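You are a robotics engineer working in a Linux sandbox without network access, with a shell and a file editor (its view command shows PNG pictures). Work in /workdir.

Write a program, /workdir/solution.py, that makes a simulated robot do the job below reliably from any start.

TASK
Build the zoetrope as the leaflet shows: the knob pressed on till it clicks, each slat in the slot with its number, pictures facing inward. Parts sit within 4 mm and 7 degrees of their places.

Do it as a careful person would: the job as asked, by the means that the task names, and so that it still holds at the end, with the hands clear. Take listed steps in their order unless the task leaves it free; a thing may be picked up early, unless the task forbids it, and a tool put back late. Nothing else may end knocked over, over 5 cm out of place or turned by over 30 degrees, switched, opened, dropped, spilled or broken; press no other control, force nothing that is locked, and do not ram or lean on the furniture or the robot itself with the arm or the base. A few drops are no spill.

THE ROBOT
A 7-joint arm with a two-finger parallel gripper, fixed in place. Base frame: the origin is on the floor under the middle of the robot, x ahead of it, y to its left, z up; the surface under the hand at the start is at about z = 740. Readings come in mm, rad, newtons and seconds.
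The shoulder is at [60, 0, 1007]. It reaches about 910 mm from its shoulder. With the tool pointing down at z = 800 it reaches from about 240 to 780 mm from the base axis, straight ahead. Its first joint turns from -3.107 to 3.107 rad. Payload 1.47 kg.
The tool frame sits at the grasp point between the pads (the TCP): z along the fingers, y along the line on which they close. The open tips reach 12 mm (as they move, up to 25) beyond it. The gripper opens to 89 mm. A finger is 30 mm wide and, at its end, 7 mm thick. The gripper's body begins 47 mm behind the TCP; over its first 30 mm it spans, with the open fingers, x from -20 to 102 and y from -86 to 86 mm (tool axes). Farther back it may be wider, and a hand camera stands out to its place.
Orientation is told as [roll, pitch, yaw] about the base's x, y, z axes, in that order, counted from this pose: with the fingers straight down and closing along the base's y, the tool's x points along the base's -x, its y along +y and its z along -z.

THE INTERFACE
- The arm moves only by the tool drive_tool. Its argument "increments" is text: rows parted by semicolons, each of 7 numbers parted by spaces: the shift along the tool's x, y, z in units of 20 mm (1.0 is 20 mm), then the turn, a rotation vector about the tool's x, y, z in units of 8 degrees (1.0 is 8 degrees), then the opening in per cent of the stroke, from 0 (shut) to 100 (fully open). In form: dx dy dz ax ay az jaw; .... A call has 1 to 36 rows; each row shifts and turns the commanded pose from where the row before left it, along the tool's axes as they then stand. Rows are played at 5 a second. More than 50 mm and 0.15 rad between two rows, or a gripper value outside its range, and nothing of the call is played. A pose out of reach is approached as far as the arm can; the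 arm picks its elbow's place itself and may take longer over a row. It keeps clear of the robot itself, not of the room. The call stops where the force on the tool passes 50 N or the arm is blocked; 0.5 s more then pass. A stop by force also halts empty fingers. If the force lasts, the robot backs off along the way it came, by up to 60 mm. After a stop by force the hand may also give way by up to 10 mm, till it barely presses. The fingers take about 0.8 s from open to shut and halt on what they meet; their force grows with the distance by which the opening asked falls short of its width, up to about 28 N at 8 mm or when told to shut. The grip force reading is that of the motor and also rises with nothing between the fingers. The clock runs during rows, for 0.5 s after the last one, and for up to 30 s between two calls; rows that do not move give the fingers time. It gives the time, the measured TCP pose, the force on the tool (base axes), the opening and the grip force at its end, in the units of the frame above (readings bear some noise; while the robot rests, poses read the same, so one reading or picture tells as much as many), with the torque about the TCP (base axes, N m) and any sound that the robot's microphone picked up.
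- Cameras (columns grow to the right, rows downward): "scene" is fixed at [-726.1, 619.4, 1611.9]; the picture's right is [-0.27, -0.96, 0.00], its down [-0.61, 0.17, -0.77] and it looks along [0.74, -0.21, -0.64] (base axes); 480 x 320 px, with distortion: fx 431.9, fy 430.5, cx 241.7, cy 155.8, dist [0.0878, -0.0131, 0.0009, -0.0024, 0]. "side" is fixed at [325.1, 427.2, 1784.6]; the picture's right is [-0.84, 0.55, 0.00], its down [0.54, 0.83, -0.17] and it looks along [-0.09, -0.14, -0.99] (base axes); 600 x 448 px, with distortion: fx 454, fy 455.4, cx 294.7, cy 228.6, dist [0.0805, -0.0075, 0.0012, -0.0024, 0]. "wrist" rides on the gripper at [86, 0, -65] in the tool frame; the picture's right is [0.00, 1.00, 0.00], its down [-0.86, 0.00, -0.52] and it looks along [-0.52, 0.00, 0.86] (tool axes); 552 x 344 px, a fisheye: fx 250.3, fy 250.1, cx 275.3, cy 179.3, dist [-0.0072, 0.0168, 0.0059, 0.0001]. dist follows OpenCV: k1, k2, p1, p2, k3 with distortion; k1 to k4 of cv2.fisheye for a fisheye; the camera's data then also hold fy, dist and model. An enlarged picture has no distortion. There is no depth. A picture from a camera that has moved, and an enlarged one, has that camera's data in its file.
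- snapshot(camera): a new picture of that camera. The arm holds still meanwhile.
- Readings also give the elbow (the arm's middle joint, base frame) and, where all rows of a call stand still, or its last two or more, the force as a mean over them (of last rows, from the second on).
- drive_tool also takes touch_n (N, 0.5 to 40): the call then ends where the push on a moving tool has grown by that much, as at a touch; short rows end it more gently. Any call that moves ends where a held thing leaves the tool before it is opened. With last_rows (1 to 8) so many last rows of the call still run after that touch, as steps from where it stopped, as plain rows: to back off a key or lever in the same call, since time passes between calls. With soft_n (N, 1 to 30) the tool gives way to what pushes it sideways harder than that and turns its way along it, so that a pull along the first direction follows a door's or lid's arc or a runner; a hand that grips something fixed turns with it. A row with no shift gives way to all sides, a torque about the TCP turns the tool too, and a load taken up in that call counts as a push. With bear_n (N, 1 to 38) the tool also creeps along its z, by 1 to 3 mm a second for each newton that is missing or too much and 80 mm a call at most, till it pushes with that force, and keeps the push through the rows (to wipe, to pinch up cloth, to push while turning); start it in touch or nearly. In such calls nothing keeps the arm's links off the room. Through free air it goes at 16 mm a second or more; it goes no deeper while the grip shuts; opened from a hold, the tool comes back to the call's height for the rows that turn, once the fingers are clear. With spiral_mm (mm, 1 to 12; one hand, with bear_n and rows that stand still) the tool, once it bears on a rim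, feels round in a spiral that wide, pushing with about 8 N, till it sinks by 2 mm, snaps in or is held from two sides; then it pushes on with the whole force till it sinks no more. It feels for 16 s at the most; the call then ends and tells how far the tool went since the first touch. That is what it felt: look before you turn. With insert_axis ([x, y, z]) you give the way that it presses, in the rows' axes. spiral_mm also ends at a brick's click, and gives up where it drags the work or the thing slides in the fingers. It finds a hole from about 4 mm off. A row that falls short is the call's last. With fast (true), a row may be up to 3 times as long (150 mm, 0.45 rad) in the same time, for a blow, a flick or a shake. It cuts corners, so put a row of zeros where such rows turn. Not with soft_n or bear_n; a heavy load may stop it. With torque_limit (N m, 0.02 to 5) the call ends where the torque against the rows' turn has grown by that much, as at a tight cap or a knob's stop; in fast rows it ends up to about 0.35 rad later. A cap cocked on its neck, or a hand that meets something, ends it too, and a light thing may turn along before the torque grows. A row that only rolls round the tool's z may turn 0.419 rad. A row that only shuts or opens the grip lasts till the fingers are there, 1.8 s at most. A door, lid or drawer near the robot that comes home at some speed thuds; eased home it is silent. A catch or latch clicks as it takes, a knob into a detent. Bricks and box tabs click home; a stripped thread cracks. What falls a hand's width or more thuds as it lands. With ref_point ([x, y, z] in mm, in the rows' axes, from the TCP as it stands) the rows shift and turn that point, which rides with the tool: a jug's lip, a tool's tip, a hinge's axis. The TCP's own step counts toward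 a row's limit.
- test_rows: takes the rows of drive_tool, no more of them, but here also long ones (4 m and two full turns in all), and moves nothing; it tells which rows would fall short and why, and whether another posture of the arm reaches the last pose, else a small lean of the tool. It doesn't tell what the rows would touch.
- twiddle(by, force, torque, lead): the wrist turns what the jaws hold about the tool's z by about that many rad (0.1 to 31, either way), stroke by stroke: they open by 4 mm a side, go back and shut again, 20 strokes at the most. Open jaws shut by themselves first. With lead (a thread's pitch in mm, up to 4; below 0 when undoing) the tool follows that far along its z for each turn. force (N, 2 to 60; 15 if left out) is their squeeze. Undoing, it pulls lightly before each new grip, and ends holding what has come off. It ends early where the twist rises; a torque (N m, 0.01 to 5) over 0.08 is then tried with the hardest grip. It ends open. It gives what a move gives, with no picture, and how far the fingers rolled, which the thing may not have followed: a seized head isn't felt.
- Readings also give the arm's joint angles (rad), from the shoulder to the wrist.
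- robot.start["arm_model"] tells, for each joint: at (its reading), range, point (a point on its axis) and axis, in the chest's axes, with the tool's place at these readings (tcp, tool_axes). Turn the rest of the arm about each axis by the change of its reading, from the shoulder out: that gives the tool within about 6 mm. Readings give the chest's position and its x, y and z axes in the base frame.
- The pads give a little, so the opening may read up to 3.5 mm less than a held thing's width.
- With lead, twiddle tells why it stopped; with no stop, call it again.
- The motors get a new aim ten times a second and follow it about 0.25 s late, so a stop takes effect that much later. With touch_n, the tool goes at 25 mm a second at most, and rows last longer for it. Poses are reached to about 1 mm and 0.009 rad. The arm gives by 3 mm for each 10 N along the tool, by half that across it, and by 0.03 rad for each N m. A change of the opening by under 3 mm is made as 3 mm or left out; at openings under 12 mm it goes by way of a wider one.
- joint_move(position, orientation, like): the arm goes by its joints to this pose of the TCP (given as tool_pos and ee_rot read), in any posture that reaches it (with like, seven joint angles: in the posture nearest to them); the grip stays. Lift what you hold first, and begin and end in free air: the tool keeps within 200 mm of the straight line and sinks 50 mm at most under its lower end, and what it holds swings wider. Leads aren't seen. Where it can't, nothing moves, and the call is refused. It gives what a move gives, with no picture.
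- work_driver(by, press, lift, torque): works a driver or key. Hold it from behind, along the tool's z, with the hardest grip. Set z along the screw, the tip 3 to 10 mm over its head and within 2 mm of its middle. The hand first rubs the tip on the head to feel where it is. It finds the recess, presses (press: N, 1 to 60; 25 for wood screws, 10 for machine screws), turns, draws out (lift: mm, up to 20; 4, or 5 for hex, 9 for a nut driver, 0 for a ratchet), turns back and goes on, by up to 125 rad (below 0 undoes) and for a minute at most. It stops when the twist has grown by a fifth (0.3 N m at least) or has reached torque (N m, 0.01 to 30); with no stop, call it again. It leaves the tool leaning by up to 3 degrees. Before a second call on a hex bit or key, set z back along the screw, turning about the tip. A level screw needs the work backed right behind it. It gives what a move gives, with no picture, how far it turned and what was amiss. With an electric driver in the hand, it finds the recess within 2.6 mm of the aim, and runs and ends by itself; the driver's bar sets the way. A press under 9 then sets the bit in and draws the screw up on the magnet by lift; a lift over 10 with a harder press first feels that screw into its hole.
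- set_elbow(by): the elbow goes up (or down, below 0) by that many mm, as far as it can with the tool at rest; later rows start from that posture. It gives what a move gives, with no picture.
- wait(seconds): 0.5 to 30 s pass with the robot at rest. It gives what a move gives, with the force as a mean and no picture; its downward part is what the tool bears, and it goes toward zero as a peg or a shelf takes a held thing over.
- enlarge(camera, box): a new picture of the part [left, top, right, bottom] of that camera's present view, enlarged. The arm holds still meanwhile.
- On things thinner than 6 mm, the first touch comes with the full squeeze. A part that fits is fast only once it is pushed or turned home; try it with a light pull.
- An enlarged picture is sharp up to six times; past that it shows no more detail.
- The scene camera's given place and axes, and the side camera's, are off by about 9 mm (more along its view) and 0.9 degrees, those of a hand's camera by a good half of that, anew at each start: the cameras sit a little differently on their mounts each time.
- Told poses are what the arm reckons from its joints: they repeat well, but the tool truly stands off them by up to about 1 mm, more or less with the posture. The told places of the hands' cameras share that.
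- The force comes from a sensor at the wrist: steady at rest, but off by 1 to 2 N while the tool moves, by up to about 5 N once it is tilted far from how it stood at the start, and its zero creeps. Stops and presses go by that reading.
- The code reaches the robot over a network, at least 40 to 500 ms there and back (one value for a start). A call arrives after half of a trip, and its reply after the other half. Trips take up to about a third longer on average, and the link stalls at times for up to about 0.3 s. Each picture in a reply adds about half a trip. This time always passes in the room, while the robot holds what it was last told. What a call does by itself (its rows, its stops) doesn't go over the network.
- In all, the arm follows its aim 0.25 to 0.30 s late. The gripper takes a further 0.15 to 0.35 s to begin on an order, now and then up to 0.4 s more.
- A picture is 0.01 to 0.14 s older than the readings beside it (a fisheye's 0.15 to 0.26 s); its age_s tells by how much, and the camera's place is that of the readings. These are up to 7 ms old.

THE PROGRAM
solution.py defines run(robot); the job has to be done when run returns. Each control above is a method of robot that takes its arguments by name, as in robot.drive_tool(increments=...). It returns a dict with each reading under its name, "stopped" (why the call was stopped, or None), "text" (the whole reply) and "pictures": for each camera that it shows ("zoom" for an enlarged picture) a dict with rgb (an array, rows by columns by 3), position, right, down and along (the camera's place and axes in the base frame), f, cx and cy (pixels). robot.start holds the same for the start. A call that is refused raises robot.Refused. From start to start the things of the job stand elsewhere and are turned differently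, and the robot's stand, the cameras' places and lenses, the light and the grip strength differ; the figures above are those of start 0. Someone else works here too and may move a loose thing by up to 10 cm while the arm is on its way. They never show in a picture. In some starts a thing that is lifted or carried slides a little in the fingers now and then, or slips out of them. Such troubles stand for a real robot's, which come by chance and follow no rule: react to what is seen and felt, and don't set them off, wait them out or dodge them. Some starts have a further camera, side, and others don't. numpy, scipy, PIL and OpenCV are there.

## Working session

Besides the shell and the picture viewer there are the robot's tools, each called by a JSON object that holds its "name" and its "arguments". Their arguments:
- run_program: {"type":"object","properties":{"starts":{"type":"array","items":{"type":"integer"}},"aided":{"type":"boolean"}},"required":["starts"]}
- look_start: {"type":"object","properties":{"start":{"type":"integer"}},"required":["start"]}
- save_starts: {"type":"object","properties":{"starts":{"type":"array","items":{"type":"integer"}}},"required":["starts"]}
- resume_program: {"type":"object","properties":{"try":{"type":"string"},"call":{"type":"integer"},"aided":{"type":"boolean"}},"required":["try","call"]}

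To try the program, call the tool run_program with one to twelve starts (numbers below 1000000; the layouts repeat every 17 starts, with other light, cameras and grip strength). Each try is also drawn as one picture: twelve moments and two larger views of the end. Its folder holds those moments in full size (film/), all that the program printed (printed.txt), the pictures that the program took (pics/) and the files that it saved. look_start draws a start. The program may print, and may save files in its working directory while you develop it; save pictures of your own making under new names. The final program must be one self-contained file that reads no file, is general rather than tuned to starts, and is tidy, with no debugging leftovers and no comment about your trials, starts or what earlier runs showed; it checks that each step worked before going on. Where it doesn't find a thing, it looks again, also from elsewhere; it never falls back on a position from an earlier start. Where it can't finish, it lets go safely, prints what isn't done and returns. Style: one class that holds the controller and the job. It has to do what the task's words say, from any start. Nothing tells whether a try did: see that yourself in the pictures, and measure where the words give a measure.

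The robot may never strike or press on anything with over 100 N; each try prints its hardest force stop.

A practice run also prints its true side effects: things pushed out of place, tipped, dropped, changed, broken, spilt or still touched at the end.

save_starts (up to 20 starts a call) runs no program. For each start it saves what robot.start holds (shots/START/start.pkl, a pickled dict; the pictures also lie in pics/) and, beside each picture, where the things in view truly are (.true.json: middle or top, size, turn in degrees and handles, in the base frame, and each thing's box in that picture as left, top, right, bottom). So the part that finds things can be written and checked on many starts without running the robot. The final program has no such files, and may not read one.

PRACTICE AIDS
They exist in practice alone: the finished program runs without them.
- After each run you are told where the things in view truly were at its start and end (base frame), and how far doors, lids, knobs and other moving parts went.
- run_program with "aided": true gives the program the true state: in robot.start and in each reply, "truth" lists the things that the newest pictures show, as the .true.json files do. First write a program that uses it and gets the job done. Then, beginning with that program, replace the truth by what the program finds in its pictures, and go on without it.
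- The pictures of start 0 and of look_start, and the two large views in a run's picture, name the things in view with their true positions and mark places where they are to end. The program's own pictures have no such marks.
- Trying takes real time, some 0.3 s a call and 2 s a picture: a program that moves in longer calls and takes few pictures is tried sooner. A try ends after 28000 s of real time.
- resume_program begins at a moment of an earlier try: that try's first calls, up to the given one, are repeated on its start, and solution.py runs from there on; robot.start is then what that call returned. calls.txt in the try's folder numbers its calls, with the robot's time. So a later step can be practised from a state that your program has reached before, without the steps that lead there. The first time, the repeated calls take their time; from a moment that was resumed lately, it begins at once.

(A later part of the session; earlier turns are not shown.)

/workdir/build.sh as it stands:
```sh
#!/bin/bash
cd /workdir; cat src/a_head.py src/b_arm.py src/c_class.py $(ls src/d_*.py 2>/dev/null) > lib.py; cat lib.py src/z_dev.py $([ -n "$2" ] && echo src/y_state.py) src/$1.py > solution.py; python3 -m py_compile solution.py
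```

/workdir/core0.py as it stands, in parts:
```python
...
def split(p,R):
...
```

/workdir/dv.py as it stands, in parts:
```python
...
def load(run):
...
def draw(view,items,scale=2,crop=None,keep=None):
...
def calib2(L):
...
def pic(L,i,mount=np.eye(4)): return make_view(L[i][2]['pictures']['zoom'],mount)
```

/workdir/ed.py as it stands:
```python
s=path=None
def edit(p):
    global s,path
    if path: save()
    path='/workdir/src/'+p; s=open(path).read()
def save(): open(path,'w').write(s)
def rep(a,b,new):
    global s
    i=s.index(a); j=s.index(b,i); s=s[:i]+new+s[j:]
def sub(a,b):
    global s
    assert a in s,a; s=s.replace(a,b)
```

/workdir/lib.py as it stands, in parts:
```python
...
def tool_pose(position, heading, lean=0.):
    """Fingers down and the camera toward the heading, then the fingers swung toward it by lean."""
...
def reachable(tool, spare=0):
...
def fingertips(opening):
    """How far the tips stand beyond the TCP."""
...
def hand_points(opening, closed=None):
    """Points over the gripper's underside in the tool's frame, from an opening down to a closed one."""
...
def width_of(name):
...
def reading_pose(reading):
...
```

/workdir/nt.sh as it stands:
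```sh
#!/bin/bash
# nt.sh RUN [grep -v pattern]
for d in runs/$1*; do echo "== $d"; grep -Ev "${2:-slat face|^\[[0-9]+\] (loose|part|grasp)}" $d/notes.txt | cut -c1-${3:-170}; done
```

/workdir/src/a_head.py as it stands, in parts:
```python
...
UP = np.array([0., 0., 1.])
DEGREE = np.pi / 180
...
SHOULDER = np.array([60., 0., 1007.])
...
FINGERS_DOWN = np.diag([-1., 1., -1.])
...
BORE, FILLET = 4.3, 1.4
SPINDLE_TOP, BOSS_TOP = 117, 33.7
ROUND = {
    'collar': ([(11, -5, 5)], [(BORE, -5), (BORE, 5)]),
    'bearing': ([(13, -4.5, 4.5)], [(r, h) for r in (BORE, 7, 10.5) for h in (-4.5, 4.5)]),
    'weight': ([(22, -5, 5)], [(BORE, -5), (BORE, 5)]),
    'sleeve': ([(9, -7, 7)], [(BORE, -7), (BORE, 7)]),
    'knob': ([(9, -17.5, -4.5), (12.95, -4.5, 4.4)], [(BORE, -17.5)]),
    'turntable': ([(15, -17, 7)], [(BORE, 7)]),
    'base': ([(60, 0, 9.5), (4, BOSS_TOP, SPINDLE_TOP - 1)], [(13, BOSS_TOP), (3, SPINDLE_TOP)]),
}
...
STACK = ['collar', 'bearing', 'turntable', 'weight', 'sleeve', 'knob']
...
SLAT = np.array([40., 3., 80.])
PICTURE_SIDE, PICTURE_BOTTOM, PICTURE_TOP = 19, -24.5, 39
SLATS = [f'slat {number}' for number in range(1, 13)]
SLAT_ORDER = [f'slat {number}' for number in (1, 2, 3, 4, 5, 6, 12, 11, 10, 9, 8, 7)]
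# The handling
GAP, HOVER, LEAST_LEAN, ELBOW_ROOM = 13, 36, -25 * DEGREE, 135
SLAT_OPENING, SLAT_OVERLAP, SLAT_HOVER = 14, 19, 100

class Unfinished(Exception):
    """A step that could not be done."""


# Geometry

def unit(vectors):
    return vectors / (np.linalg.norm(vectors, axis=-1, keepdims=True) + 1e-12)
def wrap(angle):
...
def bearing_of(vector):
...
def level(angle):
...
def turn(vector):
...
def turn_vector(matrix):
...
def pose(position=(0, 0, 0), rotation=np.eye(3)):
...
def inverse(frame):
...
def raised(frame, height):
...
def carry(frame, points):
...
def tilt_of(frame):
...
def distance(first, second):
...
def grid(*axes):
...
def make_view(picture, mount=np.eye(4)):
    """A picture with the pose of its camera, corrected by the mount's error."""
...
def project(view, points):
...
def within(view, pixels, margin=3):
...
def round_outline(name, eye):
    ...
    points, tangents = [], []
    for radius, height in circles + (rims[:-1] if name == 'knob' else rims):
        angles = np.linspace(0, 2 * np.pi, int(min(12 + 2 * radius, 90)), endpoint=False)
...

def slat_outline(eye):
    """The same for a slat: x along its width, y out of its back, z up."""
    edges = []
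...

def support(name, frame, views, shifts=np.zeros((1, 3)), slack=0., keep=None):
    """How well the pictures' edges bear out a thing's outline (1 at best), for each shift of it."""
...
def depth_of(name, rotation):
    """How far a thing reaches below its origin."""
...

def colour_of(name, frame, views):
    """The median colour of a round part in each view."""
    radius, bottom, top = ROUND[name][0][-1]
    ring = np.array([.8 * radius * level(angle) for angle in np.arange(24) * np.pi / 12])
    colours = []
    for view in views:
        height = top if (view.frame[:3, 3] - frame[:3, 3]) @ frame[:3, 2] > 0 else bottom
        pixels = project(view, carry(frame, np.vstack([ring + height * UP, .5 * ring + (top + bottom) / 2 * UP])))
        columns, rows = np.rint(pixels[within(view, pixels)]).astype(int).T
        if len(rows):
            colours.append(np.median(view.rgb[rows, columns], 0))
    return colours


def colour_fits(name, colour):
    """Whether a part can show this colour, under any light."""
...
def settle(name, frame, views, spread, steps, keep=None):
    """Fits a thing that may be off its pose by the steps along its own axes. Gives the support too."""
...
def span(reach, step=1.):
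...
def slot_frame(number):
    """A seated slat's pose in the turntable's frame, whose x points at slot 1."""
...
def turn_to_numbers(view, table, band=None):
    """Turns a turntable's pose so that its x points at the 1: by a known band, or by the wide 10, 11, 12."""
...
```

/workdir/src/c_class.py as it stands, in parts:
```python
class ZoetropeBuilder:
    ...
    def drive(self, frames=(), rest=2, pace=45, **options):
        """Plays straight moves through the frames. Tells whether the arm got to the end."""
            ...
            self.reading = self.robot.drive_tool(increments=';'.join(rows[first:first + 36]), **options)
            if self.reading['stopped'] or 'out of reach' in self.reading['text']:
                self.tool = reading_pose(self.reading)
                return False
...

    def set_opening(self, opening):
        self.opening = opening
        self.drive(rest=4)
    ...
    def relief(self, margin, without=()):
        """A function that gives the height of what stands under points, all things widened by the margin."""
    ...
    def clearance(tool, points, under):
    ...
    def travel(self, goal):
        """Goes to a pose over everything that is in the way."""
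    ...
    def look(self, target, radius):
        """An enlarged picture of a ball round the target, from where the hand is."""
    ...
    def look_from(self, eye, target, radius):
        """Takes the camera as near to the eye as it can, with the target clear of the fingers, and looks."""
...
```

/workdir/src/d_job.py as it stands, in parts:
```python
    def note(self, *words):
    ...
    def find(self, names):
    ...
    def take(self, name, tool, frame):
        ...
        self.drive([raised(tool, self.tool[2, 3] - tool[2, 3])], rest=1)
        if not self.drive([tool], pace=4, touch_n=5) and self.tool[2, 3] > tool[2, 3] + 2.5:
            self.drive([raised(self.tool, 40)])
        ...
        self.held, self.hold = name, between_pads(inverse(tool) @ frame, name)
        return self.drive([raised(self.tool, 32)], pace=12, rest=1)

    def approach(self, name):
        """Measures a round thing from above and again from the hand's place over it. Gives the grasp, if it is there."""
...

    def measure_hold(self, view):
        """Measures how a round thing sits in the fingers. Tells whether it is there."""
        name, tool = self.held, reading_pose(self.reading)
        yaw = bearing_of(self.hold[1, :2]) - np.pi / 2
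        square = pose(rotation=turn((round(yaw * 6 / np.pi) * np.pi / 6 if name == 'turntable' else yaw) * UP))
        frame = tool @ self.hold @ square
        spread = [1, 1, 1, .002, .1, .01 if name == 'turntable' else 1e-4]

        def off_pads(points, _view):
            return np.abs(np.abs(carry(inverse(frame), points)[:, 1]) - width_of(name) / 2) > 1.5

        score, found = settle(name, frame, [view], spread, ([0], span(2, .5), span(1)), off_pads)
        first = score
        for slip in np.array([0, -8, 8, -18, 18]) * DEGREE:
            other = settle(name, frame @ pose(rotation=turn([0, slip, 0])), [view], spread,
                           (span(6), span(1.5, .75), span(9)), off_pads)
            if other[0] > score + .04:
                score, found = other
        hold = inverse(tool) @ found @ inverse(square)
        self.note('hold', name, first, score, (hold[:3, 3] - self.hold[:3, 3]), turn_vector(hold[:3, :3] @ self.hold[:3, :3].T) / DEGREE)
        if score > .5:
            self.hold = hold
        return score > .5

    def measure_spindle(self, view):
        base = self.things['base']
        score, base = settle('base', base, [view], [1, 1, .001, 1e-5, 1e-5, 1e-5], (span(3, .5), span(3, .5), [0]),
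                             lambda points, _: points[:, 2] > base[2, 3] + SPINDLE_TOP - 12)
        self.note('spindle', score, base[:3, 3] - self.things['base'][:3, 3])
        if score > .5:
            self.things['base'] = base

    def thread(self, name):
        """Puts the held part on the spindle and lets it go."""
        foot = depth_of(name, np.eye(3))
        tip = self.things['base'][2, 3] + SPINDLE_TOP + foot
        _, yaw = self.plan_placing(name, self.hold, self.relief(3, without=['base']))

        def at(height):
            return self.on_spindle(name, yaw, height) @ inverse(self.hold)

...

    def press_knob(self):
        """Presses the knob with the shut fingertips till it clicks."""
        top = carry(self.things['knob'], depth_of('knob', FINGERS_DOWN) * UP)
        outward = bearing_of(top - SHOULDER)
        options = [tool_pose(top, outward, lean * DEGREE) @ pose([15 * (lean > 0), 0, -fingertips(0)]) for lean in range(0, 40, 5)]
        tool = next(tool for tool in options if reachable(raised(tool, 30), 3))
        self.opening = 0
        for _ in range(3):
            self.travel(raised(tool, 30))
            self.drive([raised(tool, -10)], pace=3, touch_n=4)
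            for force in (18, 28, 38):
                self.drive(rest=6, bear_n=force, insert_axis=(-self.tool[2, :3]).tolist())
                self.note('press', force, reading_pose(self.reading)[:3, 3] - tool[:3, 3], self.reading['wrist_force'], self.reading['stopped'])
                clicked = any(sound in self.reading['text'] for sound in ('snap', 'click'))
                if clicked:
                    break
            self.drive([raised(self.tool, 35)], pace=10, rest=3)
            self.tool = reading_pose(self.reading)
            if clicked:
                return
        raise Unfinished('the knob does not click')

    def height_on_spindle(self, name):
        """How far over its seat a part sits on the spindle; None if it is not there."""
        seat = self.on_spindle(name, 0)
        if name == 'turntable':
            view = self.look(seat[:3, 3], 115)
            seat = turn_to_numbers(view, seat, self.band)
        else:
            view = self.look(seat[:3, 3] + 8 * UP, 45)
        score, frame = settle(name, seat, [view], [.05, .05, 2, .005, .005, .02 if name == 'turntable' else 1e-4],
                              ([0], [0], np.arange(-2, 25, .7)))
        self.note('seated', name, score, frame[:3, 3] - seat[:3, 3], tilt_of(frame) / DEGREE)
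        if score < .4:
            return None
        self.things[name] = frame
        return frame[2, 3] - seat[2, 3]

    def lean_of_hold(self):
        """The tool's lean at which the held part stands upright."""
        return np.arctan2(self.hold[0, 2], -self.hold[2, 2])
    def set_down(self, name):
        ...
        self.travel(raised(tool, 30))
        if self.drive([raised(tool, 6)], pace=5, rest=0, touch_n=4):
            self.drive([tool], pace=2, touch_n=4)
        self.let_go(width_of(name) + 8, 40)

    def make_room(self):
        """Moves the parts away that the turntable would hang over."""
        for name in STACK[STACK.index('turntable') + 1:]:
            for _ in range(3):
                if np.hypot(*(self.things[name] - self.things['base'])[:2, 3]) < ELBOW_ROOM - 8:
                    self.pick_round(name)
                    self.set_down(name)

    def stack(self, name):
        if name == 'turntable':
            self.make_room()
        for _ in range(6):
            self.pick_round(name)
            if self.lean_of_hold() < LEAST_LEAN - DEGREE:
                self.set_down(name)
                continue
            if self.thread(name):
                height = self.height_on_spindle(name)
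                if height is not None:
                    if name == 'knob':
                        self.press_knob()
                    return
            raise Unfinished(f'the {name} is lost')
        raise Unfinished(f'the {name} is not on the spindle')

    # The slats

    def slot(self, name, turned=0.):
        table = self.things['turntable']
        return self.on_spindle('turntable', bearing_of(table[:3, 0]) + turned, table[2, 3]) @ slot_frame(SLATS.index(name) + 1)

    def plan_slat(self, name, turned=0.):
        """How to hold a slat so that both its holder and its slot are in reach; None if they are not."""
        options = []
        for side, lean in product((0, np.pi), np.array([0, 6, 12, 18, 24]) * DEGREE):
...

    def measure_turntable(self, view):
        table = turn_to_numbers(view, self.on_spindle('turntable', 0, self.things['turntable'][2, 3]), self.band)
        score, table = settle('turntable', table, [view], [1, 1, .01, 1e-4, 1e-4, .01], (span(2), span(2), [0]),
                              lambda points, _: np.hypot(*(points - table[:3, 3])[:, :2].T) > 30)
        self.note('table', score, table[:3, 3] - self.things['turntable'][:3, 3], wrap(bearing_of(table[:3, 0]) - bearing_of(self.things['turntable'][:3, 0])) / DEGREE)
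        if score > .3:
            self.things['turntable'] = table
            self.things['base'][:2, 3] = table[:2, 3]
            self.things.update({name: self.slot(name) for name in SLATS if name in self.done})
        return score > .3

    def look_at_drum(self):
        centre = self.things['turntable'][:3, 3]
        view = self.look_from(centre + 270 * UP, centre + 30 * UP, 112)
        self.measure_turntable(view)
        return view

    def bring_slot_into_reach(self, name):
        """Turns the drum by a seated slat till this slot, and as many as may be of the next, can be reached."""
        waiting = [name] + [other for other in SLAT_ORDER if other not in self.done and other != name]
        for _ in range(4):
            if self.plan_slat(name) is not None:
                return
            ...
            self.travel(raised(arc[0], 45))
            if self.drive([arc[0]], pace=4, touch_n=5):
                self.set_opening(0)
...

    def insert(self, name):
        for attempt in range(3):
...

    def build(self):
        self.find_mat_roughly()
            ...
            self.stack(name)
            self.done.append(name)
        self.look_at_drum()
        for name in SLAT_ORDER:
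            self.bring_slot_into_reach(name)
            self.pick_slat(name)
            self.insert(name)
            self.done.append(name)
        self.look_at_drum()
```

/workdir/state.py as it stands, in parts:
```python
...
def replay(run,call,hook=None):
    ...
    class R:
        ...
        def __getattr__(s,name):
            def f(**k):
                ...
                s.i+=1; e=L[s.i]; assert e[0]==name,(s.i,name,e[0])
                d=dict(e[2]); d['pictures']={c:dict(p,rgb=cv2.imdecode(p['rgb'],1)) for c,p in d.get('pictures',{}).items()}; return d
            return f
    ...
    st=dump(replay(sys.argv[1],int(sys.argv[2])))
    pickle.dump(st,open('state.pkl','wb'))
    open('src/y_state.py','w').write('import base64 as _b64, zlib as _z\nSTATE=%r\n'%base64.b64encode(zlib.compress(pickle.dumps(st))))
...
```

View /workdir/v/m.png

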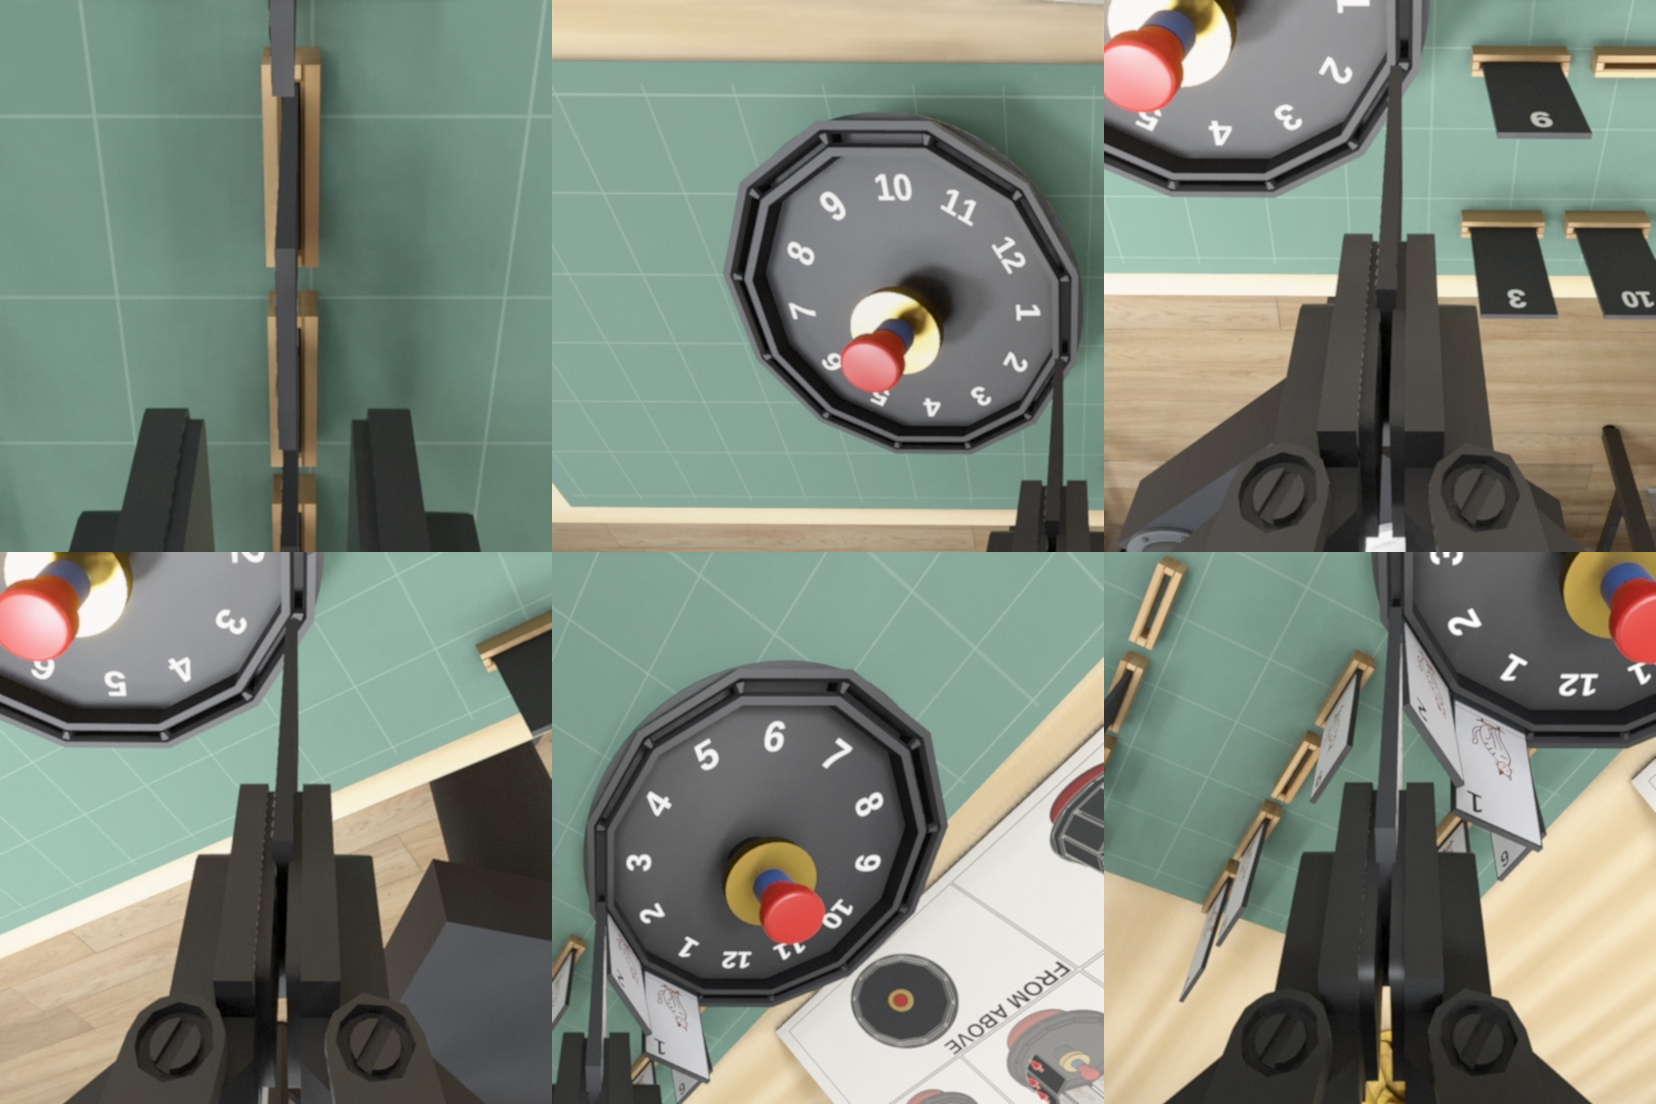

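```bash
cd /workdir && for r in 011_start6 011_start14 011_start7; do ./nt.sh $r 'slat face|loose|part|grasp|STOP' | tail -32 | cut -c1-150; done
```

```text
[61] enter collar True -7.24 [0.1, -0.4, -0.1]
[62] down collar 11.96 11.75 [-0.3, 0.1, -0.3] None
[65] seated collar 0.72 [0.12 0.12 0.66] 0.18
[72] shut bearing 25.20 28.20 [-0.2, -0.1, 0.1]
[75] spindle 0.41 [-0.16  0.02  0.  ]
[75] hold bearing 0.85 0.85 [-0.19 -0.31  0.1 ] [ 0.01  0.79 -0.  ]
[77] enter bearing True -7.47 [0.0, 0.0, -0.4]
[78] down bearing 40.53 1.04 [-0.1, 0.0, 0.5] stopped in row 12: the force on the tool changed by as much as was asked; the commanded pose now lies on
[81] spindle 0.47 [-0.33 -0.07 -0.  ]
[81] hold bearing 0.85 0.85 [ 0.22  0.06 -0.05] [0.   0.11 0.  ]
[83] enter bearing True -6.13 [-1.0, -1.1, 2.2]
[84] down bearing 66.67 1.18 [0.1, 0.6, -0.1] stopped in row 4: the force on the tool changed by as much as was asked; the commanded pose now lies on 
[87] spindle 0.41 [ 0.08 -0.37 -0.  ]
[87] hold bearing 0.85 0.85 [-0.74  0.09 -0.44] [ 0.03  0.31 -0.  ]
[89] enter bearing True -7.76 [0.4, 0.0, -0.2]
[90] down bearing 2.44 1.55 [0.1, -0.1, -0.3] None
[93] seated bearing 0.76 [0.2  0.2  0.02] 0.44
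[95] turntable [202.75 671.69 771.37] 45.15 0.91
[100] shut turntable 28.80 27.80 [-0.1, -0.1, 0.0]
[103] hold turntable 0.54 0.65 [-2.51 -0.71 -0.28] [-0.09 -0.15 -0.23]
[105] enter turntable True -7.18 [-0.3, 0.1, -2.1]
[106] down turntable 0.32 0.00 [-0.1, -0.1, -2.2] None
[109] seated turntable 0.65 [ 0.14 -0.01  0.26] 0.63
[116] shut weight 0.00 22.00 [-0.1, 0.0, -0.1]
[135] shut weight 42.50 27.20 [0.1, 0.0, 2.2]
[138] spindle 0.55 [ 0.84 -2.16 -0.  ]
[138] hold weight 0.87 0.87 [ 0.45  0.51 -0.3 ] [ 0.06 -0.14 -0.  ]
[140] enter weight False -0.10 [-0.4, -0.4, 0.4]
[141] spiral -35.20 stopped in row 3: it sank and bears again, or is held from two sides; the commanded pose is now the measured one
[142] down weight 0.50 0.00 [-0.4, -0.1, -1.4] None
[145] seated weight 0.38 [-0.    0.01  3.5 ] 0.32
UNFINISHED the weight is lost
== runs/011_start14
[15] cal [310.68 525.3  749.03] [-1.34 -0.96  5.51] [0.86]
[25] turntable [140.72 701.99 771.02] -44.95 0.89
[56] shut collar 21.10 27.10 [-0.1, -0.1, 1.1]
[59] spindle 0.47 [-0.78 -0.07 -0.  ]
[59] hold collar 0.69 0.69 [ 0.83  1.56 -0.17] [ 0.02 -0.01  0.  ]
[61] enter collar True -6.63 [0.2, 0.0, 0.5]
[62] down collar 9.77 9.71 [-0.2, -0.4, 0.6] None
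[65] seated collar 0.70 [-0.09  0.13  0.35] 0.18
[72] shut bearing 25.30 28.10 [-0.1, -0.2, 0.5]
[75] spindle 0.45 [-0.22 -0.03 -0.  ]
[75] hold bearing 0.92 0.92 [ 0.39  1.32 -0.15] [-0.01 -0.01 -0.  ]
[77] enter bearing True -7.17 [-0.2, -0.1, 0.3]
[78] down bearing 54.93 0.47 [-0.2, 0.2, 1.0] stopped in row 7: the force on the tool changed by as much as was asked; the commanded pose now lies on 
[81] spindle 0.41 [-0.61  0.02 -0.  ]
[81] hold bearing 0.93 0.93 [-1.08  0.12  0.56] [-0.06  1.28 -0.  ]
[83] enter bearing True -6.92 [-0.4, -0.1, 0.4]
[84] down bearing 1.09 0.00 [0.9, 2.3, 0.9] None
[87] seated bearing 0.74 [ 0.03 -0.14  0.  ] 0.29
[89] turntable [140.86 702.11 771.02] -44.91 0.89
[94] shut turntable 28.80 27.40 [-0.4, 0.6, 0.8]
[97] hold turntable 0.72 0.72 [-0.03 -0.95  0.37] [ 0.07  0.07 -0.43]
[99] enter turntable True -7.62 [-0.1, 0.2, -1.7]
[100] down turntable 0.48 0.00 [0.2, 0.0, -1.8] None
[103] seated turntable 0.69 [ 0.02  0.1  -0.43] 0.27
[110] shut weight 40.50 27.80 [0.0, 0.1, 0.3]
[113] spindle 0.38 [ 0.12 -0.14 -0.  ]
[113] hold weight 0.83 0.83 [-0.61 -0.83 -0.18] [ 0.05  0.12 -0.  ]
[115] enter weight True -8.09 [-0.2, -0.3, -0.5]
[116] down weight 0.21 0.00 [0.2, -0.1, 0.0] None
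[119] seated weight 0.83 [ 0.11 -0.02 -0.03] 0.38
UNFINISHED the sleeve could not be taken
== runs/011_start7
[15] cal [382.87 382.02 748.83] [-1.14 -1.67 -0.82] [0.88]
[25] turntable [205.33 587.89 770.83] -134.80 0.92
[68] shut collar 22.10 28.60 [-0.2, -0.1, 0.4]
[71] spindle 0.39 [-0.22 -0.18 -0.  ]
[71] hold collar 0.80 0.80 [ 0.25  0.29 -0.13] [-0.02  0.08  0.  ]
[73] enter collar True -7.28 [-0.1, 0.2, 0.1]
[74] down collar 9.42 9.48 [-0.2, 0.0, 0.1] None
[77] seated collar 0.71 [0.01 0.05 0.17] 0.05
[84] shut bearing 0.00 22.20 [0.0, -0.1, 0.3]
[103] shut bearing 24.00 28.20 [-0.3, 0.0, -0.2]
[106] spindle 0.41 [ 0.09 -0.08 -0.  ]
[106] hold bearing 0.90 0.90 [ 0.12 -0.1  -0.46] [0.02 0.2  0.  ]
[108] enter bearing True -6.54 [-0.1, 0.0, -0.3]
[109] down bearing 2.66 1.00 [-0.2, 0.0, -0.1] None
[112] seated bearing 0.73 [-0.    0.28  0.78] 0.58
[114] turntable [205.39 587.59 770.83] -134.78 0.91
[119] shut turntable 28.80 28.00 [-0.3, -0.1, 0.0]
[122] hold turntable 0.77 0.77 [-0.12 -0.08  0.02] [0.17 0.11 0.27]
[124] enter turntable True -6.81 [0.1, -0.5, -2.4]
[125] down turntable 0.39 0.00 [-0.2, -0.3, -2.4] None
[128] seated turntable 0.70 [-0.12 -0.01 -0.05] 0.32
[135] shut weight 41.90 27.60 [-0.3, 0.0, 0.0]
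[139] spindle 0.66 [-0.06  0.12  0.  ]
[139] hold weight -0.01 0.03 [-6.36  0.17 -8.83] [ 0.02  7.08 -0.  ]
UNFINISHED the weight is lost
```

```bash
cd /workdir && cp -r src src_bak_0 && python3 - <<'E'
from ed import *
edit('a_head.py')
sub("(4, BOSS_TOP, SPINDLE_TOP - 1)]","(4, BOSS_TOP, SPINDLE_TOP - 2)]")
sub("(rims[:-1] if name == 'knob' else rims)","(rims[:-1] if name in ('knob', 'base') else rims)")
sub("GAP, HOVER, LEAST_LEAN, ELBOW_ROOM = 13, 36,","GAP, HOVER, LEAST_LEAN, ELBOW_ROOM = 13, 46,")
sub('''    """A step that could not be done."""
''','''    """A step that could not be done."""


class Dropped(Exception):
    """The held thing has left the fingers."""
''')
rep("def colour_of(","def colour_fits(",'''def colour_of(name, frame, views):
    """The median colour of a round part in each view."""
    radius, bottom, top = ROUND[name][0][-1]
    rings = [(radius + BORE) / 2 * level(angle) + height * UP
             for angle, height in grid(np.arange(24) * np.pi / 12, np.linspace(bottom, top, 3))]
    colours = []
    for view in views:
        pixels = project(view, carry(frame, rings))
        columns, rows = np.rint(pixels[within(view, pixels)]).astype(int).T
        if len(rows):
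            colours.append(np.median(view.rgb[rows, columns], 0))
    return colours


''')
rep("def slat_outline(","def support(",'''def slat_outline(name, eye):
    """The same for a slat, or for its nearer side alone: x along its width, y out of its back, z up."""
    edges, corners = [], []
    if name == 'slat side':
        corners = SLAT / 2 * [(np.sign(eye[0]), *signs) for signs in ((-1, -1), (-1, 1), (1, 1), (1, -1))]
    else:
        for axis, signs in product(range(3), product((-1, 1), repeat=2)):
            others = [other for other in range(3) if other != axis]
            faces = sum(sign * eye[other] > SLAT[other] / 2 for sign, other in zip(signs, others))
            if faces == 1 or faces == 2 and axis == 1:
                ends = np.outer([-1, 1], SLAT / 2)
                ends[:, others] = signs * SLAT[others] / 2
                edges.append(ends)
        if eye[1] < -.2 * np.linalg.norm(eye):
            corners = np.array([[PICTURE_SIDE * side, -SLAT[1] / 2, height] for side, height in
                                ((-1, PICTURE_BOTTOM), (-1, PICTURE_TOP), (1, PICTURE_TOP), (1, PICTURE_BOTTOM))])
    points, tangents = [], []
    for first, last in edges + list(zip(corners, np.roll(corners, 1, 0))):
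        count = int(np.clip(np.linalg.norm(last - first) / 3, 4, 20))
        points.append(first + np.outer((np.arange(count) + .5) / count, last - first))
        tangents.append(np.tile(unit(last - first), (count, 1)))
    return np.vstack(points), np.vstack(tangents)


def outline(name, frame, view, keep=None):
    """A thing's visible edges: their points, pixels and normals in the picture."""
    eye = (view.frame[:3, 3] - frame[:3, 3]) @ frame[:3, :3]
    points, tangents = (round_outline if name in ROUND else slat_outline)(name, eye)
    points, tangents = carry(frame, points), tangents @ frame[:3, :3].T
    if keep:
        kept = keep(points, view)
        points, tangents = points[kept], tangents[kept]
    pixels = project(view, points)
    return points, pixels, unit(project(view, points + .01 * tangents) - pixels)[:, ::-1] * [1, -1]


''')
edit('c_class.py')
sub('''            if self.reading['stopped'] or 'out of reach' in self.reading['text']:
''','''            if self.held and ('left the tool' in self.reading['text']
                              or self.reading['opening'] < max(width_of(self.held) - 7, 1)):
                self.tool = reading_pose(self.reading)
                self.things[self.held] = self.tool @ self.hold
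                self.held = None
                raise Dropped
            if self.reading['stopped'] or 'out of reach' in self.reading['text']:
''')
sub('''    def set_opening(self, opening):
''','''    def descend(self, height, pace, touch, slack=0., tries=1):
        """Goes straight down, and on after a touch that leaves it short. Tells whether it came within the slack."""
        for _ in range(tries):
            if self.drive([raised(self.tool, height - self.tool[2, 3])], pace=pace, touch_n=touch):
                return True
            self.note('touch', self.tool[2, 3] - height)
            if self.tool[2, 3] < height + slack:
                return True
        return False

    def set_opening(self, opening):
''')
edit('d_job.py')
sub("if not self.drive([tool], pace=4, touch_n=5) and self.tool[2, 3] > tool[2, 3] + 2.5:","if not self.descend(tool[2, 3], 4, 5, slack=2.5):")
sub('''        return self.drive([raised(self.tool, 32)], pace=12, rest=1)
''','''        self.drive([raised(self.tool, 32)], pace=12, rest=1)
        return True
''')
rep("    def measure_hold(","    def press_knob(",'''    def measure_hold(self, view):
        """Measures how a round thing sits in the fingers."""
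        name, tool = self.held, reading_pose(self.reading)
        yaw = bearing_of(self.hold[1, :2]) - np.pi / 2
        square = pose(rotation=turn((round(yaw * 6 / np.pi) * np.pi / 6 if name == 'turntable' else yaw) * UP))
        frame = tool @ self.hold @ square
        spin = .01 if name == 'turntable' else 1e-4

        def off_pads(points, _view):
            return np.abs(np.abs(carry(inverse(frame), points)[:, 1]) - width_of(name) / 2) > 1.5

        score, found = settle(name, frame, [view], [1, 1, 1, .001, .001, spin], ([0], span(2, .5), span(1)), off_pads)
        first = score
        for slip in np.array([0, -8, 8, -18, 18]) * DEGREE:
            other = settle(name, frame @ pose(rotation=turn([0, slip, 0])), [view], [1, 1, 1, .002, .1, spin],
                           (span(6), span(1.5, .75), span(9)), off_pads)
            if other[0] > score + .04:
                score, found = other
        hold = inverse(tool) @ found @ inverse(square)
        self.note('hold', name, first, score, (hold[:3, 3] - self.hold[:3, 3]), turn_vector(hold[:3, :3] @ self.hold[:3, :3].T) / DEGREE)
        if score > .5:
            self.hold = hold

    def measure_spindle(self, view):
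        base = self.things['base']
        score, found = settle('base', base, [view], [1, 1, .001, 1e-5, 1e-5, 1e-5], (span(1, .5), span(1, .5), [0]),
                              lambda points, _: points[:, 2] > base[2, 3] + SPINDLE_TOP - 12)
        self.note('spindle', score, found[:3, 3] - base[:3, 3])
        if score > .5 and distance(found, base) < 1.5:
            self.things['base'] = found

    def thread(self, name):
        """Puts the held part on the spindle and lets it go."""
        foot = depth_of(name, np.eye(3))
        tip = self.things['base'][2, 3] + SPINDLE_TOP + foot
        _, yaw = self.plan_placing(name, self.hold, self.relief(3, without=['base']))

        def at(height):
            return self.on_spindle(name, yaw, height) @ inverse(self.hold)

        def threaded():
            return self.tool[2, 3] < at(tip - 4)[2, 3]

        for _ in range(4):
            self.travel(at(tip + HOVER))
            if name == 'turntable':
                view = self.look(carry(self.tool, [35, 0, 30]), 75)
            else:
                view = self.look(self.on_spindle(name, yaw, tip + HOVER / 2 - 2)[:3, 3], 46)
                self.measure_spindle(view)
            self.measure_hold(view)
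            self.drive([at(tip + HOVER), at(tip + 4)], pace=20, rest=3)
            self.descend(at(tip - 7)[2, 3], 1.5, 6)
            if not threaded():
                self.drive(rest=3, bear_n=10, spiral_mm=4, insert_axis=(-self.tool[2, :3]).tolist())
                self.tool = reading_pose(self.reading)
                self.note('spiral', self.tool[2, 3] - at(tip)[2, 3], self.reading['text'].split('\\n')[-1])
            if threaded():
                break
            self.drive([raised(self.tool, at(tip + HOVER)[2, 3] - self.tool[2, 3])], pace=10)
        else:
            raise Unfinished(f'the {name} does not go onto the spindle')
        lowest, points = at(self.seat_of(name)), hand_points(width_of(name) + 6, width_of(name))
        lowest = raised(lowest, max(2.5 - self.clearance(lowest, points, self.relief(2)), 0) + .5)
        if self.tool[2, 3] > lowest[2, 3]:
            self.descend(lowest[2, 3], 3, 12, slack=4, tries=4)
        self.note('down', name, self.tool[2, 3] - lowest[2, 3], (self.tool @ self.hold)[2, 3] - self.seat_of(name), self.reading['wrist_force'])
        self.let_go(width_of(name) + 6, tip - foot + 45 - self.tool[2, 3])

''')
rep("    def press_knob(","    def lean_of_hold(",'''    def press_knob(self):
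        """Presses the knob with the shut fingertips till it clicks."""
        top = carry(self.things['knob'], depth_of('knob', FINGERS_DOWN) * UP)
        outward = bearing_of(top - SHOULDER)
        options = [tool_pose(top, outward, lean * DEGREE) @ pose([15 * (lean > 0), 0, -fingertips(0)]) for lean in range(0, 40, 5)]
        tool = next(tool for tool in options if reachable(raised(tool, 30), 3))
        self.opening = 0
        for _ in range(3):
            self.travel(raised(tool, 30))
            zero = np.array(self.reading['wrist_force'])
            self.descend(tool[2, 3] - 10, 3, 4)
            heard = ''
            for force in (15, 23, 31, 38, 38, 44):
                push = np.array(self.reading['wrist_force']) - zero
                eased = pose(np.clip(.13 * push, -2, 2) * [1, 1, 0]) @ self.tool
                if force > 38:
                    self.drive([raised(eased, -.3 * (force - push[2]))], pace=1, rest=4)
                else:
                    self.drive([eased], rest=6, bear_n=force, insert_axis=(-self.tool[2, :3]).tolist())
                self.note('press', force, reading_pose(self.reading)[:3, 3] - tool[:3, 3], self.reading['wrist_force'], self.reading['stopped'])
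                heard += self.reading['text']
                clicked = 'snap' in heard or 'click' in heard
                if clicked:
                    break
            self.drive([raised(self.tool, 35)], pace=10, rest=3)
            self.tool = reading_pose(self.reading)
            if clicked:
                return
        raise Unfinished('the knob does not click')

    def height_on_spindle(self, name):
        """How far over its seat a part sits on the spindle; None if it is not there."""
        seat = self.on_spindle(name, 0)
        if name == 'turntable':
            view = self.look(seat[:3, 3], 115)
            seat = turn_to_numbers(view, seat, self.band)
        else:
            view = self.look(seat[:3, 3] + 8 * UP, 45)
        spread = [.2, .2, 2, .005, .005, .02 if name == 'turntable' else 1e-4]
        score, frame = settle(name, seat, [view], spread, (span(1), span(1), span(1.5, .75)))
        above = settle(name, raised(seat, 12), [view], spread, ([0], [0], span(10, .7)))
        if above[0] > score + .1:
            score, frame = above
        self.note('seated', name, score, frame[:3, 3] - seat[:3, 3], tilt_of(frame) / DEGREE)
        if score < .45:
            return None
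        self.things[name] = frame
        return frame[2, 3] - seat[2, 3]

''')
sub('''        if self.drive([raised(tool, 6)], pace=5, rest=0, touch_n=4):
            self.drive([tool], pace=2, touch_n=4)
''','''        self.descend(tool[2, 3], 2.5, 4)
''')
rep("    def make_room(","    # The slats",'''    def make_room(self):
        """Moves the parts away that the turntable would hang over."""
        for name in STACK[STACK.index('turntable') + 1:]:
            for _ in range(3):
                if np.hypot(*(self.things[name] - self.things['base'])[:2, 3]) < ELBOW_ROOM - 8:
                    try:
                        self.pick_round(name)
                        self.set_down(name)
                    except Dropped:
                        self.find([name])

    def stack(self, name):
        """Gets a part onto the spindle, standing it upright first where it has to."""
        for _ in range(6):
            if name == 'turntable':
                self.make_room()
            try:
                self.pick_round(name)
                if self.lean_of_hold() < LEAST_LEAN - DEGREE:
                    self.set_down(name)
                    continue
                self.thread(name)
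            except Dropped:
                self.note('DROPPED', name, self.tool[:3, 3])
                del self.things[name]
                self.opening = width_of(name) + 6
                tip = carry(self.things['base'], SPINDLE_TOP * UP)
                self.look_from(tip + 100 * UP - 80 * level(bearing_of(tip - SHOULDER)), tip - 40 * UP, 60)
            if self.height_on_spindle(name) is not None:
                return
            self.find([name])
        raise Unfinished(f'the {name} is not on the spindle')

''')
rep("    def measure_turntable(","    def look_at_drum(",'''    def measure_turntable(self, view):
        """Measures the turntable on the spindle by the slots that no slat hides."""
        table = turn_to_numbers(view, self.on_spindle('turntable', 0, self.things['turntable'][2, 3]), self.band)
        slats = [table @ slot_frame(SLATS.index(name) + 1) for name in self.done if name in SLATS]
        hidden = np.zeros(view.rgb.shape[:2], np.uint8)
        for slat in slats + ([self.tool @ self.hold] if self.held else []):
            corners = project(view, carry(slat, grid(span(21, 42), span(3, 6), span(40, 66) + 14)))
            cv2.fillConvexPoly(hidden, cv2.convexHull(np.rint(corners).astype(np.int32)), 1)

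        def shown(points, _view):
            columns, rows = np.clip(np.rint(project(view, points)), 0, np.array(hidden.shape[::-1]) - 1).astype(int).T
            return (hidden[rows, columns] == 0) & (np.hypot(*(points - table[:3, 3])[:, :2].T) > 30)

        score, table = settle('turntable', table, [view], [1, 1, .01, 1e-4, 1e-4, .01], (span(2), span(2), [0]), shown)
        self.note('table', score, table[:3, 3] - self.things['turntable'][:3, 3], wrap(bearing_of(table[:3, 0]) - bearing_of(self.things['turntable'][:3, 0])) / DEGREE)
        if score > .3:
            self.things['turntable'] = table
            self.things['base'][:2, 3] = table[:2, 3]
            self.things.update({name: self.slot(name) for name in SLATS if name in self.done})
        return score > .3

''')
sub("            if self.drive([arc[0]], pace=4, touch_n=5):","            if self.descend(arc[0][2, 3], 4, 5):")
rep("    def insert(","    def build(",'''    def measure_slat_hold(self):
        """Measures how a slat sits in the fingers, by the side that it shows to the camera."""
        tool = reading_pose(self.reading)
        frame = tool @ self.hold
        view = self.look(carry(frame, [np.sign(self.hold[0, 0]) * SLAT[0] / 2, 0, 10]), 36)
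        spread = [.3, 2, 1, .02, .01, .001]
        score, found = settle('slat side', frame, [view], spread, (span(1), span(2, .4), span(1)))
        first = score
        for slip in np.array([0, -3, 3, -8, 8]) * DEGREE:
            other = settle('slat side', frame @ pose(rotation=turn([0, slip, 0])), [view], spread,
                           ([0], span(2, .4), span(14, .7)))
            if other[0] > score + .1:
                score, found = other
        step = inverse(frame) @ found
        self.note('hold', self.held, first, score, step[:3, 3], turn_vector(step[:3, :3]) / DEGREE)
        if score > .5:
            self.hold = inverse(tool) @ found

    def insert(self, name):
        """Puts the held slat into its slot and lets it go."""
        for along in (0, 0, 2, -2, 0):
            self.travel(raised(self.slot(name) @ pose([0, SLAT_ASIDE, 0]) @ inverse(self.hold), SLAT_HOVER))
            self.measure_slat_hold()
            self.measure_turntable(self.look(self.things['turntable'][:3, 3], 118))
            seated = self.slot(name) @ pose([along, 0, 0]) @ inverse(self.hold)
            self.travel(raised(seated, SLAT_HOVER))
            self.drive([raised(seated, SLAT_HOVER - 8)], rest=0)
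            if (self.descend(seated[2, 3] + 15, 5, 5)
                    and self.descend(seated[2, 3] - 3, 1.1, 4, slack=6, tries=3)):
                self.note('in', name, self.reading['tool_pos'][2] - seated[2, 3], self.reading['wrist_force'])
                self.let_go(SLAT_OPENING, 50)
                return
            self.drive([raised(self.tool, seated[2, 3] + SLAT_HOVER - self.tool[2, 3])], pace=10)
        raise Unfinished(f'{name} does not go into its slot')

    def is_seated(self, name):
        """Whether the slat under the hand stands in its slot."""
        slot = self.slot(name)
        view = self.look(carry(slot, 18 * UP), 48)
        foot = pose((8 - SLAT[2] / 2) * UP)
        fits = [settle('slat', slot @ foot @ pose(rotation=turn([lean, 0, 0])) @ inverse(foot), [view],
                       [1, 1, 1, .02, .02, .02], (span(2), span(2, .5), span(2)), lambda points, _: points[:, 2] > slot[2, 3] - 15)
                for lean in span(6, 2) * DEGREE]
        score, frame = max(fits, key=lambda found: found[0])
        step = inverse(slot) @ frame
        self.note('seated', name, score, step[:3, 3], turn_vector(step[:3, :3]) / DEGREE)
        return score > .3

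    def place_slat(self, name):
        for _ in range(4):
            self.bring_slot_into_reach(name)
            try:
                self.pick_slat(name)
                self.insert(name)
            except Dropped:
                self.note('DROPPED', name, self.tool[:3, 3])
                self.look_at_drum()
                self.find([name])
                continue
            self.is_seated(name)
            self.things[name] = self.slot(name)
            return
        raise Unfinished(f'{name} is not in its slot')

''')
sub('''            self.bring_slot_into_reach(name)
            self.pick_slat(name)
            self.insert(name)
            self.done.append(name)
''','''            self.place_slat(name)
            self.done.append(name)
''')
sub('''            self.done.append(name)
        self.look_at_drum()
        for name in SLAT_ORDER''','''            if name == 'knob':
                self.press_knob()
            self.done.append(name)
        self.look_at_drum()
        for name in SLAT_ORDER''')
edit('a_head.py')
sub("SLAT_OPENING, SLAT_OVERLAP, SLAT_HOVER = 14, 19, 100","SLAT_OPENING, SLAT_OVERLAP, SLAT_HOVER, SLAT_ASIDE = 14, 19, 100, 25")
save()
E
./build.sh x_full && python3 - <<'E'
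import sys; sys.path.insert(0,'/workdir')
from dv import *
import state
L=load('runs/011_start3'); mount,base=calib2(L)
print(support('base',base,[make_view(p,mount) for e in L[1:16] for p in e[2].get('pictures',{}).values()][-6:]), base[:3,3], mount[:3,3])
st=pickle.load(open('state.pkl','rb'))
hold=st['hold']; ims=[]
L2=load('runs/012_start3')
for LL,i in ((L,204),(L,211),(L,218)):
    v=pic(LL,i,st['mount']); tool=reading_pose(LL[i][2]); fr=tool@hold
    sc,f=settle('slat side',fr,[v],[.3,2,1,.02,.01,.001],(span(1),span(2,.4),span(1)))
    d=inverse(fr)@f; print(sc,d[:3,3],turn_vector(d[:3,:3])/DEGREE)
    ims.append(draw(v,[('slat side',f)],2)[:800,400:760])
cv2.imwrite('v/m.png',np.hstack(ims))
E
```

```text
[0.95] [416.77 489.02 748.92] [ 3.4  -2.89  0.34]Traceback (most recent call last):
  File "<stdin>", line 10, in <module>
  File "/workdir/lib.py", line 682, in reading_pose
    return pose(reading['tool_pos'], Rotation.from_euler('xyz', reading['ee_rot']).as_matrix() @ FINGERS_DOWN)
                ~~~~~~~^^^^^^^^^^^^
KeyError: 'tool_pos'
```

View /workdir/v/m.png

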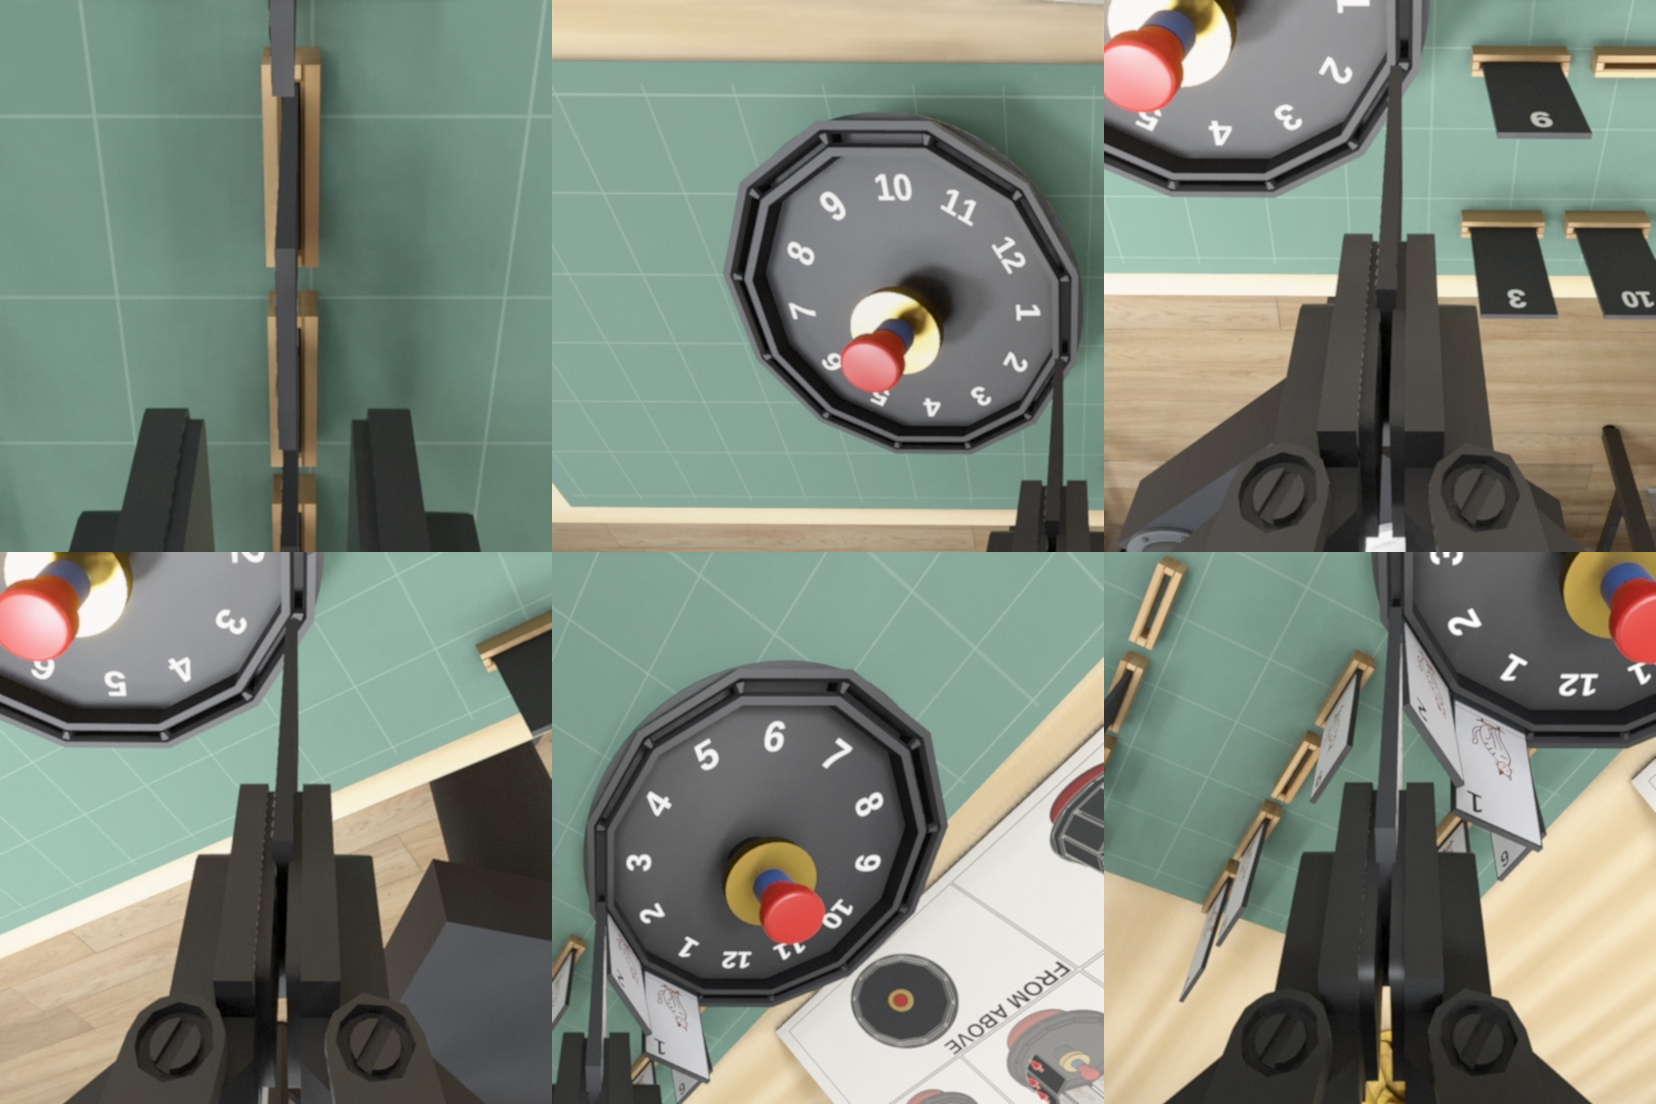

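```bash
cd /workdir && cat >> dv.py <<'E'
def toolat(L,i):
    while 'tool_pos' not in L[i][2]: i-=1
    return reading_pose(L[i][2])
E
rm v/m.png; python3 - <<'E'
from dv import *
L=load('runs/011_start3')
st=pickle.load(open('state.pkl','rb'))
hold=st['hold']; ims=[]
for LL,i in ((L,204),(L,211),(L,218)):
    v=pic(LL,i,st['mount']); tool=toolat(LL,i); fr=tool@hold
    sc,f=settle('slat side',fr,[v],[.3,2,1,.02,.01,.001],(span(1),span(2,.4),span(1)))
    d=inverse(fr)@f; print(sc,d[:3,3],turn_vector(d[:3,:3])/DEGREE)
    ims.append(draw(v,[('slat side',f)],2)[:700,460:700])
cv2.imwrite('v/m.png',np.hstack(ims))
E
```

```text
0.8836784696195207 [ 1.03 -0.71 -0.8 ] [-0.06 -0.22  0.  ]
0.8236951988684651 [ 1.13 -0.95 -1.13] [-0.14 -0.36 -0.  ]
0.864918699868898 [ 1.08 -0.92 -0.88] [-0.08 -0.21 -0.  ]
```

View /workdir/v/m.png

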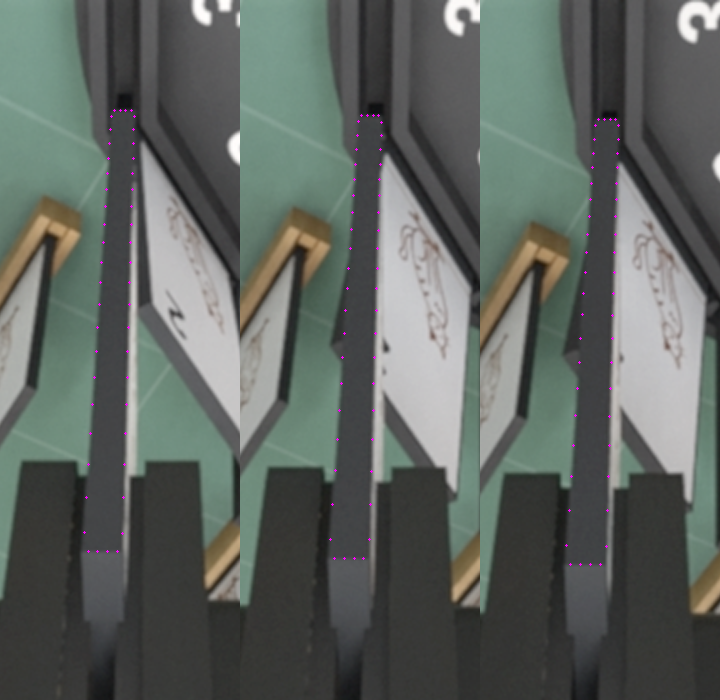

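```bash
cd /workdir && ./build.sh x_full
```

```text
(no output)
```

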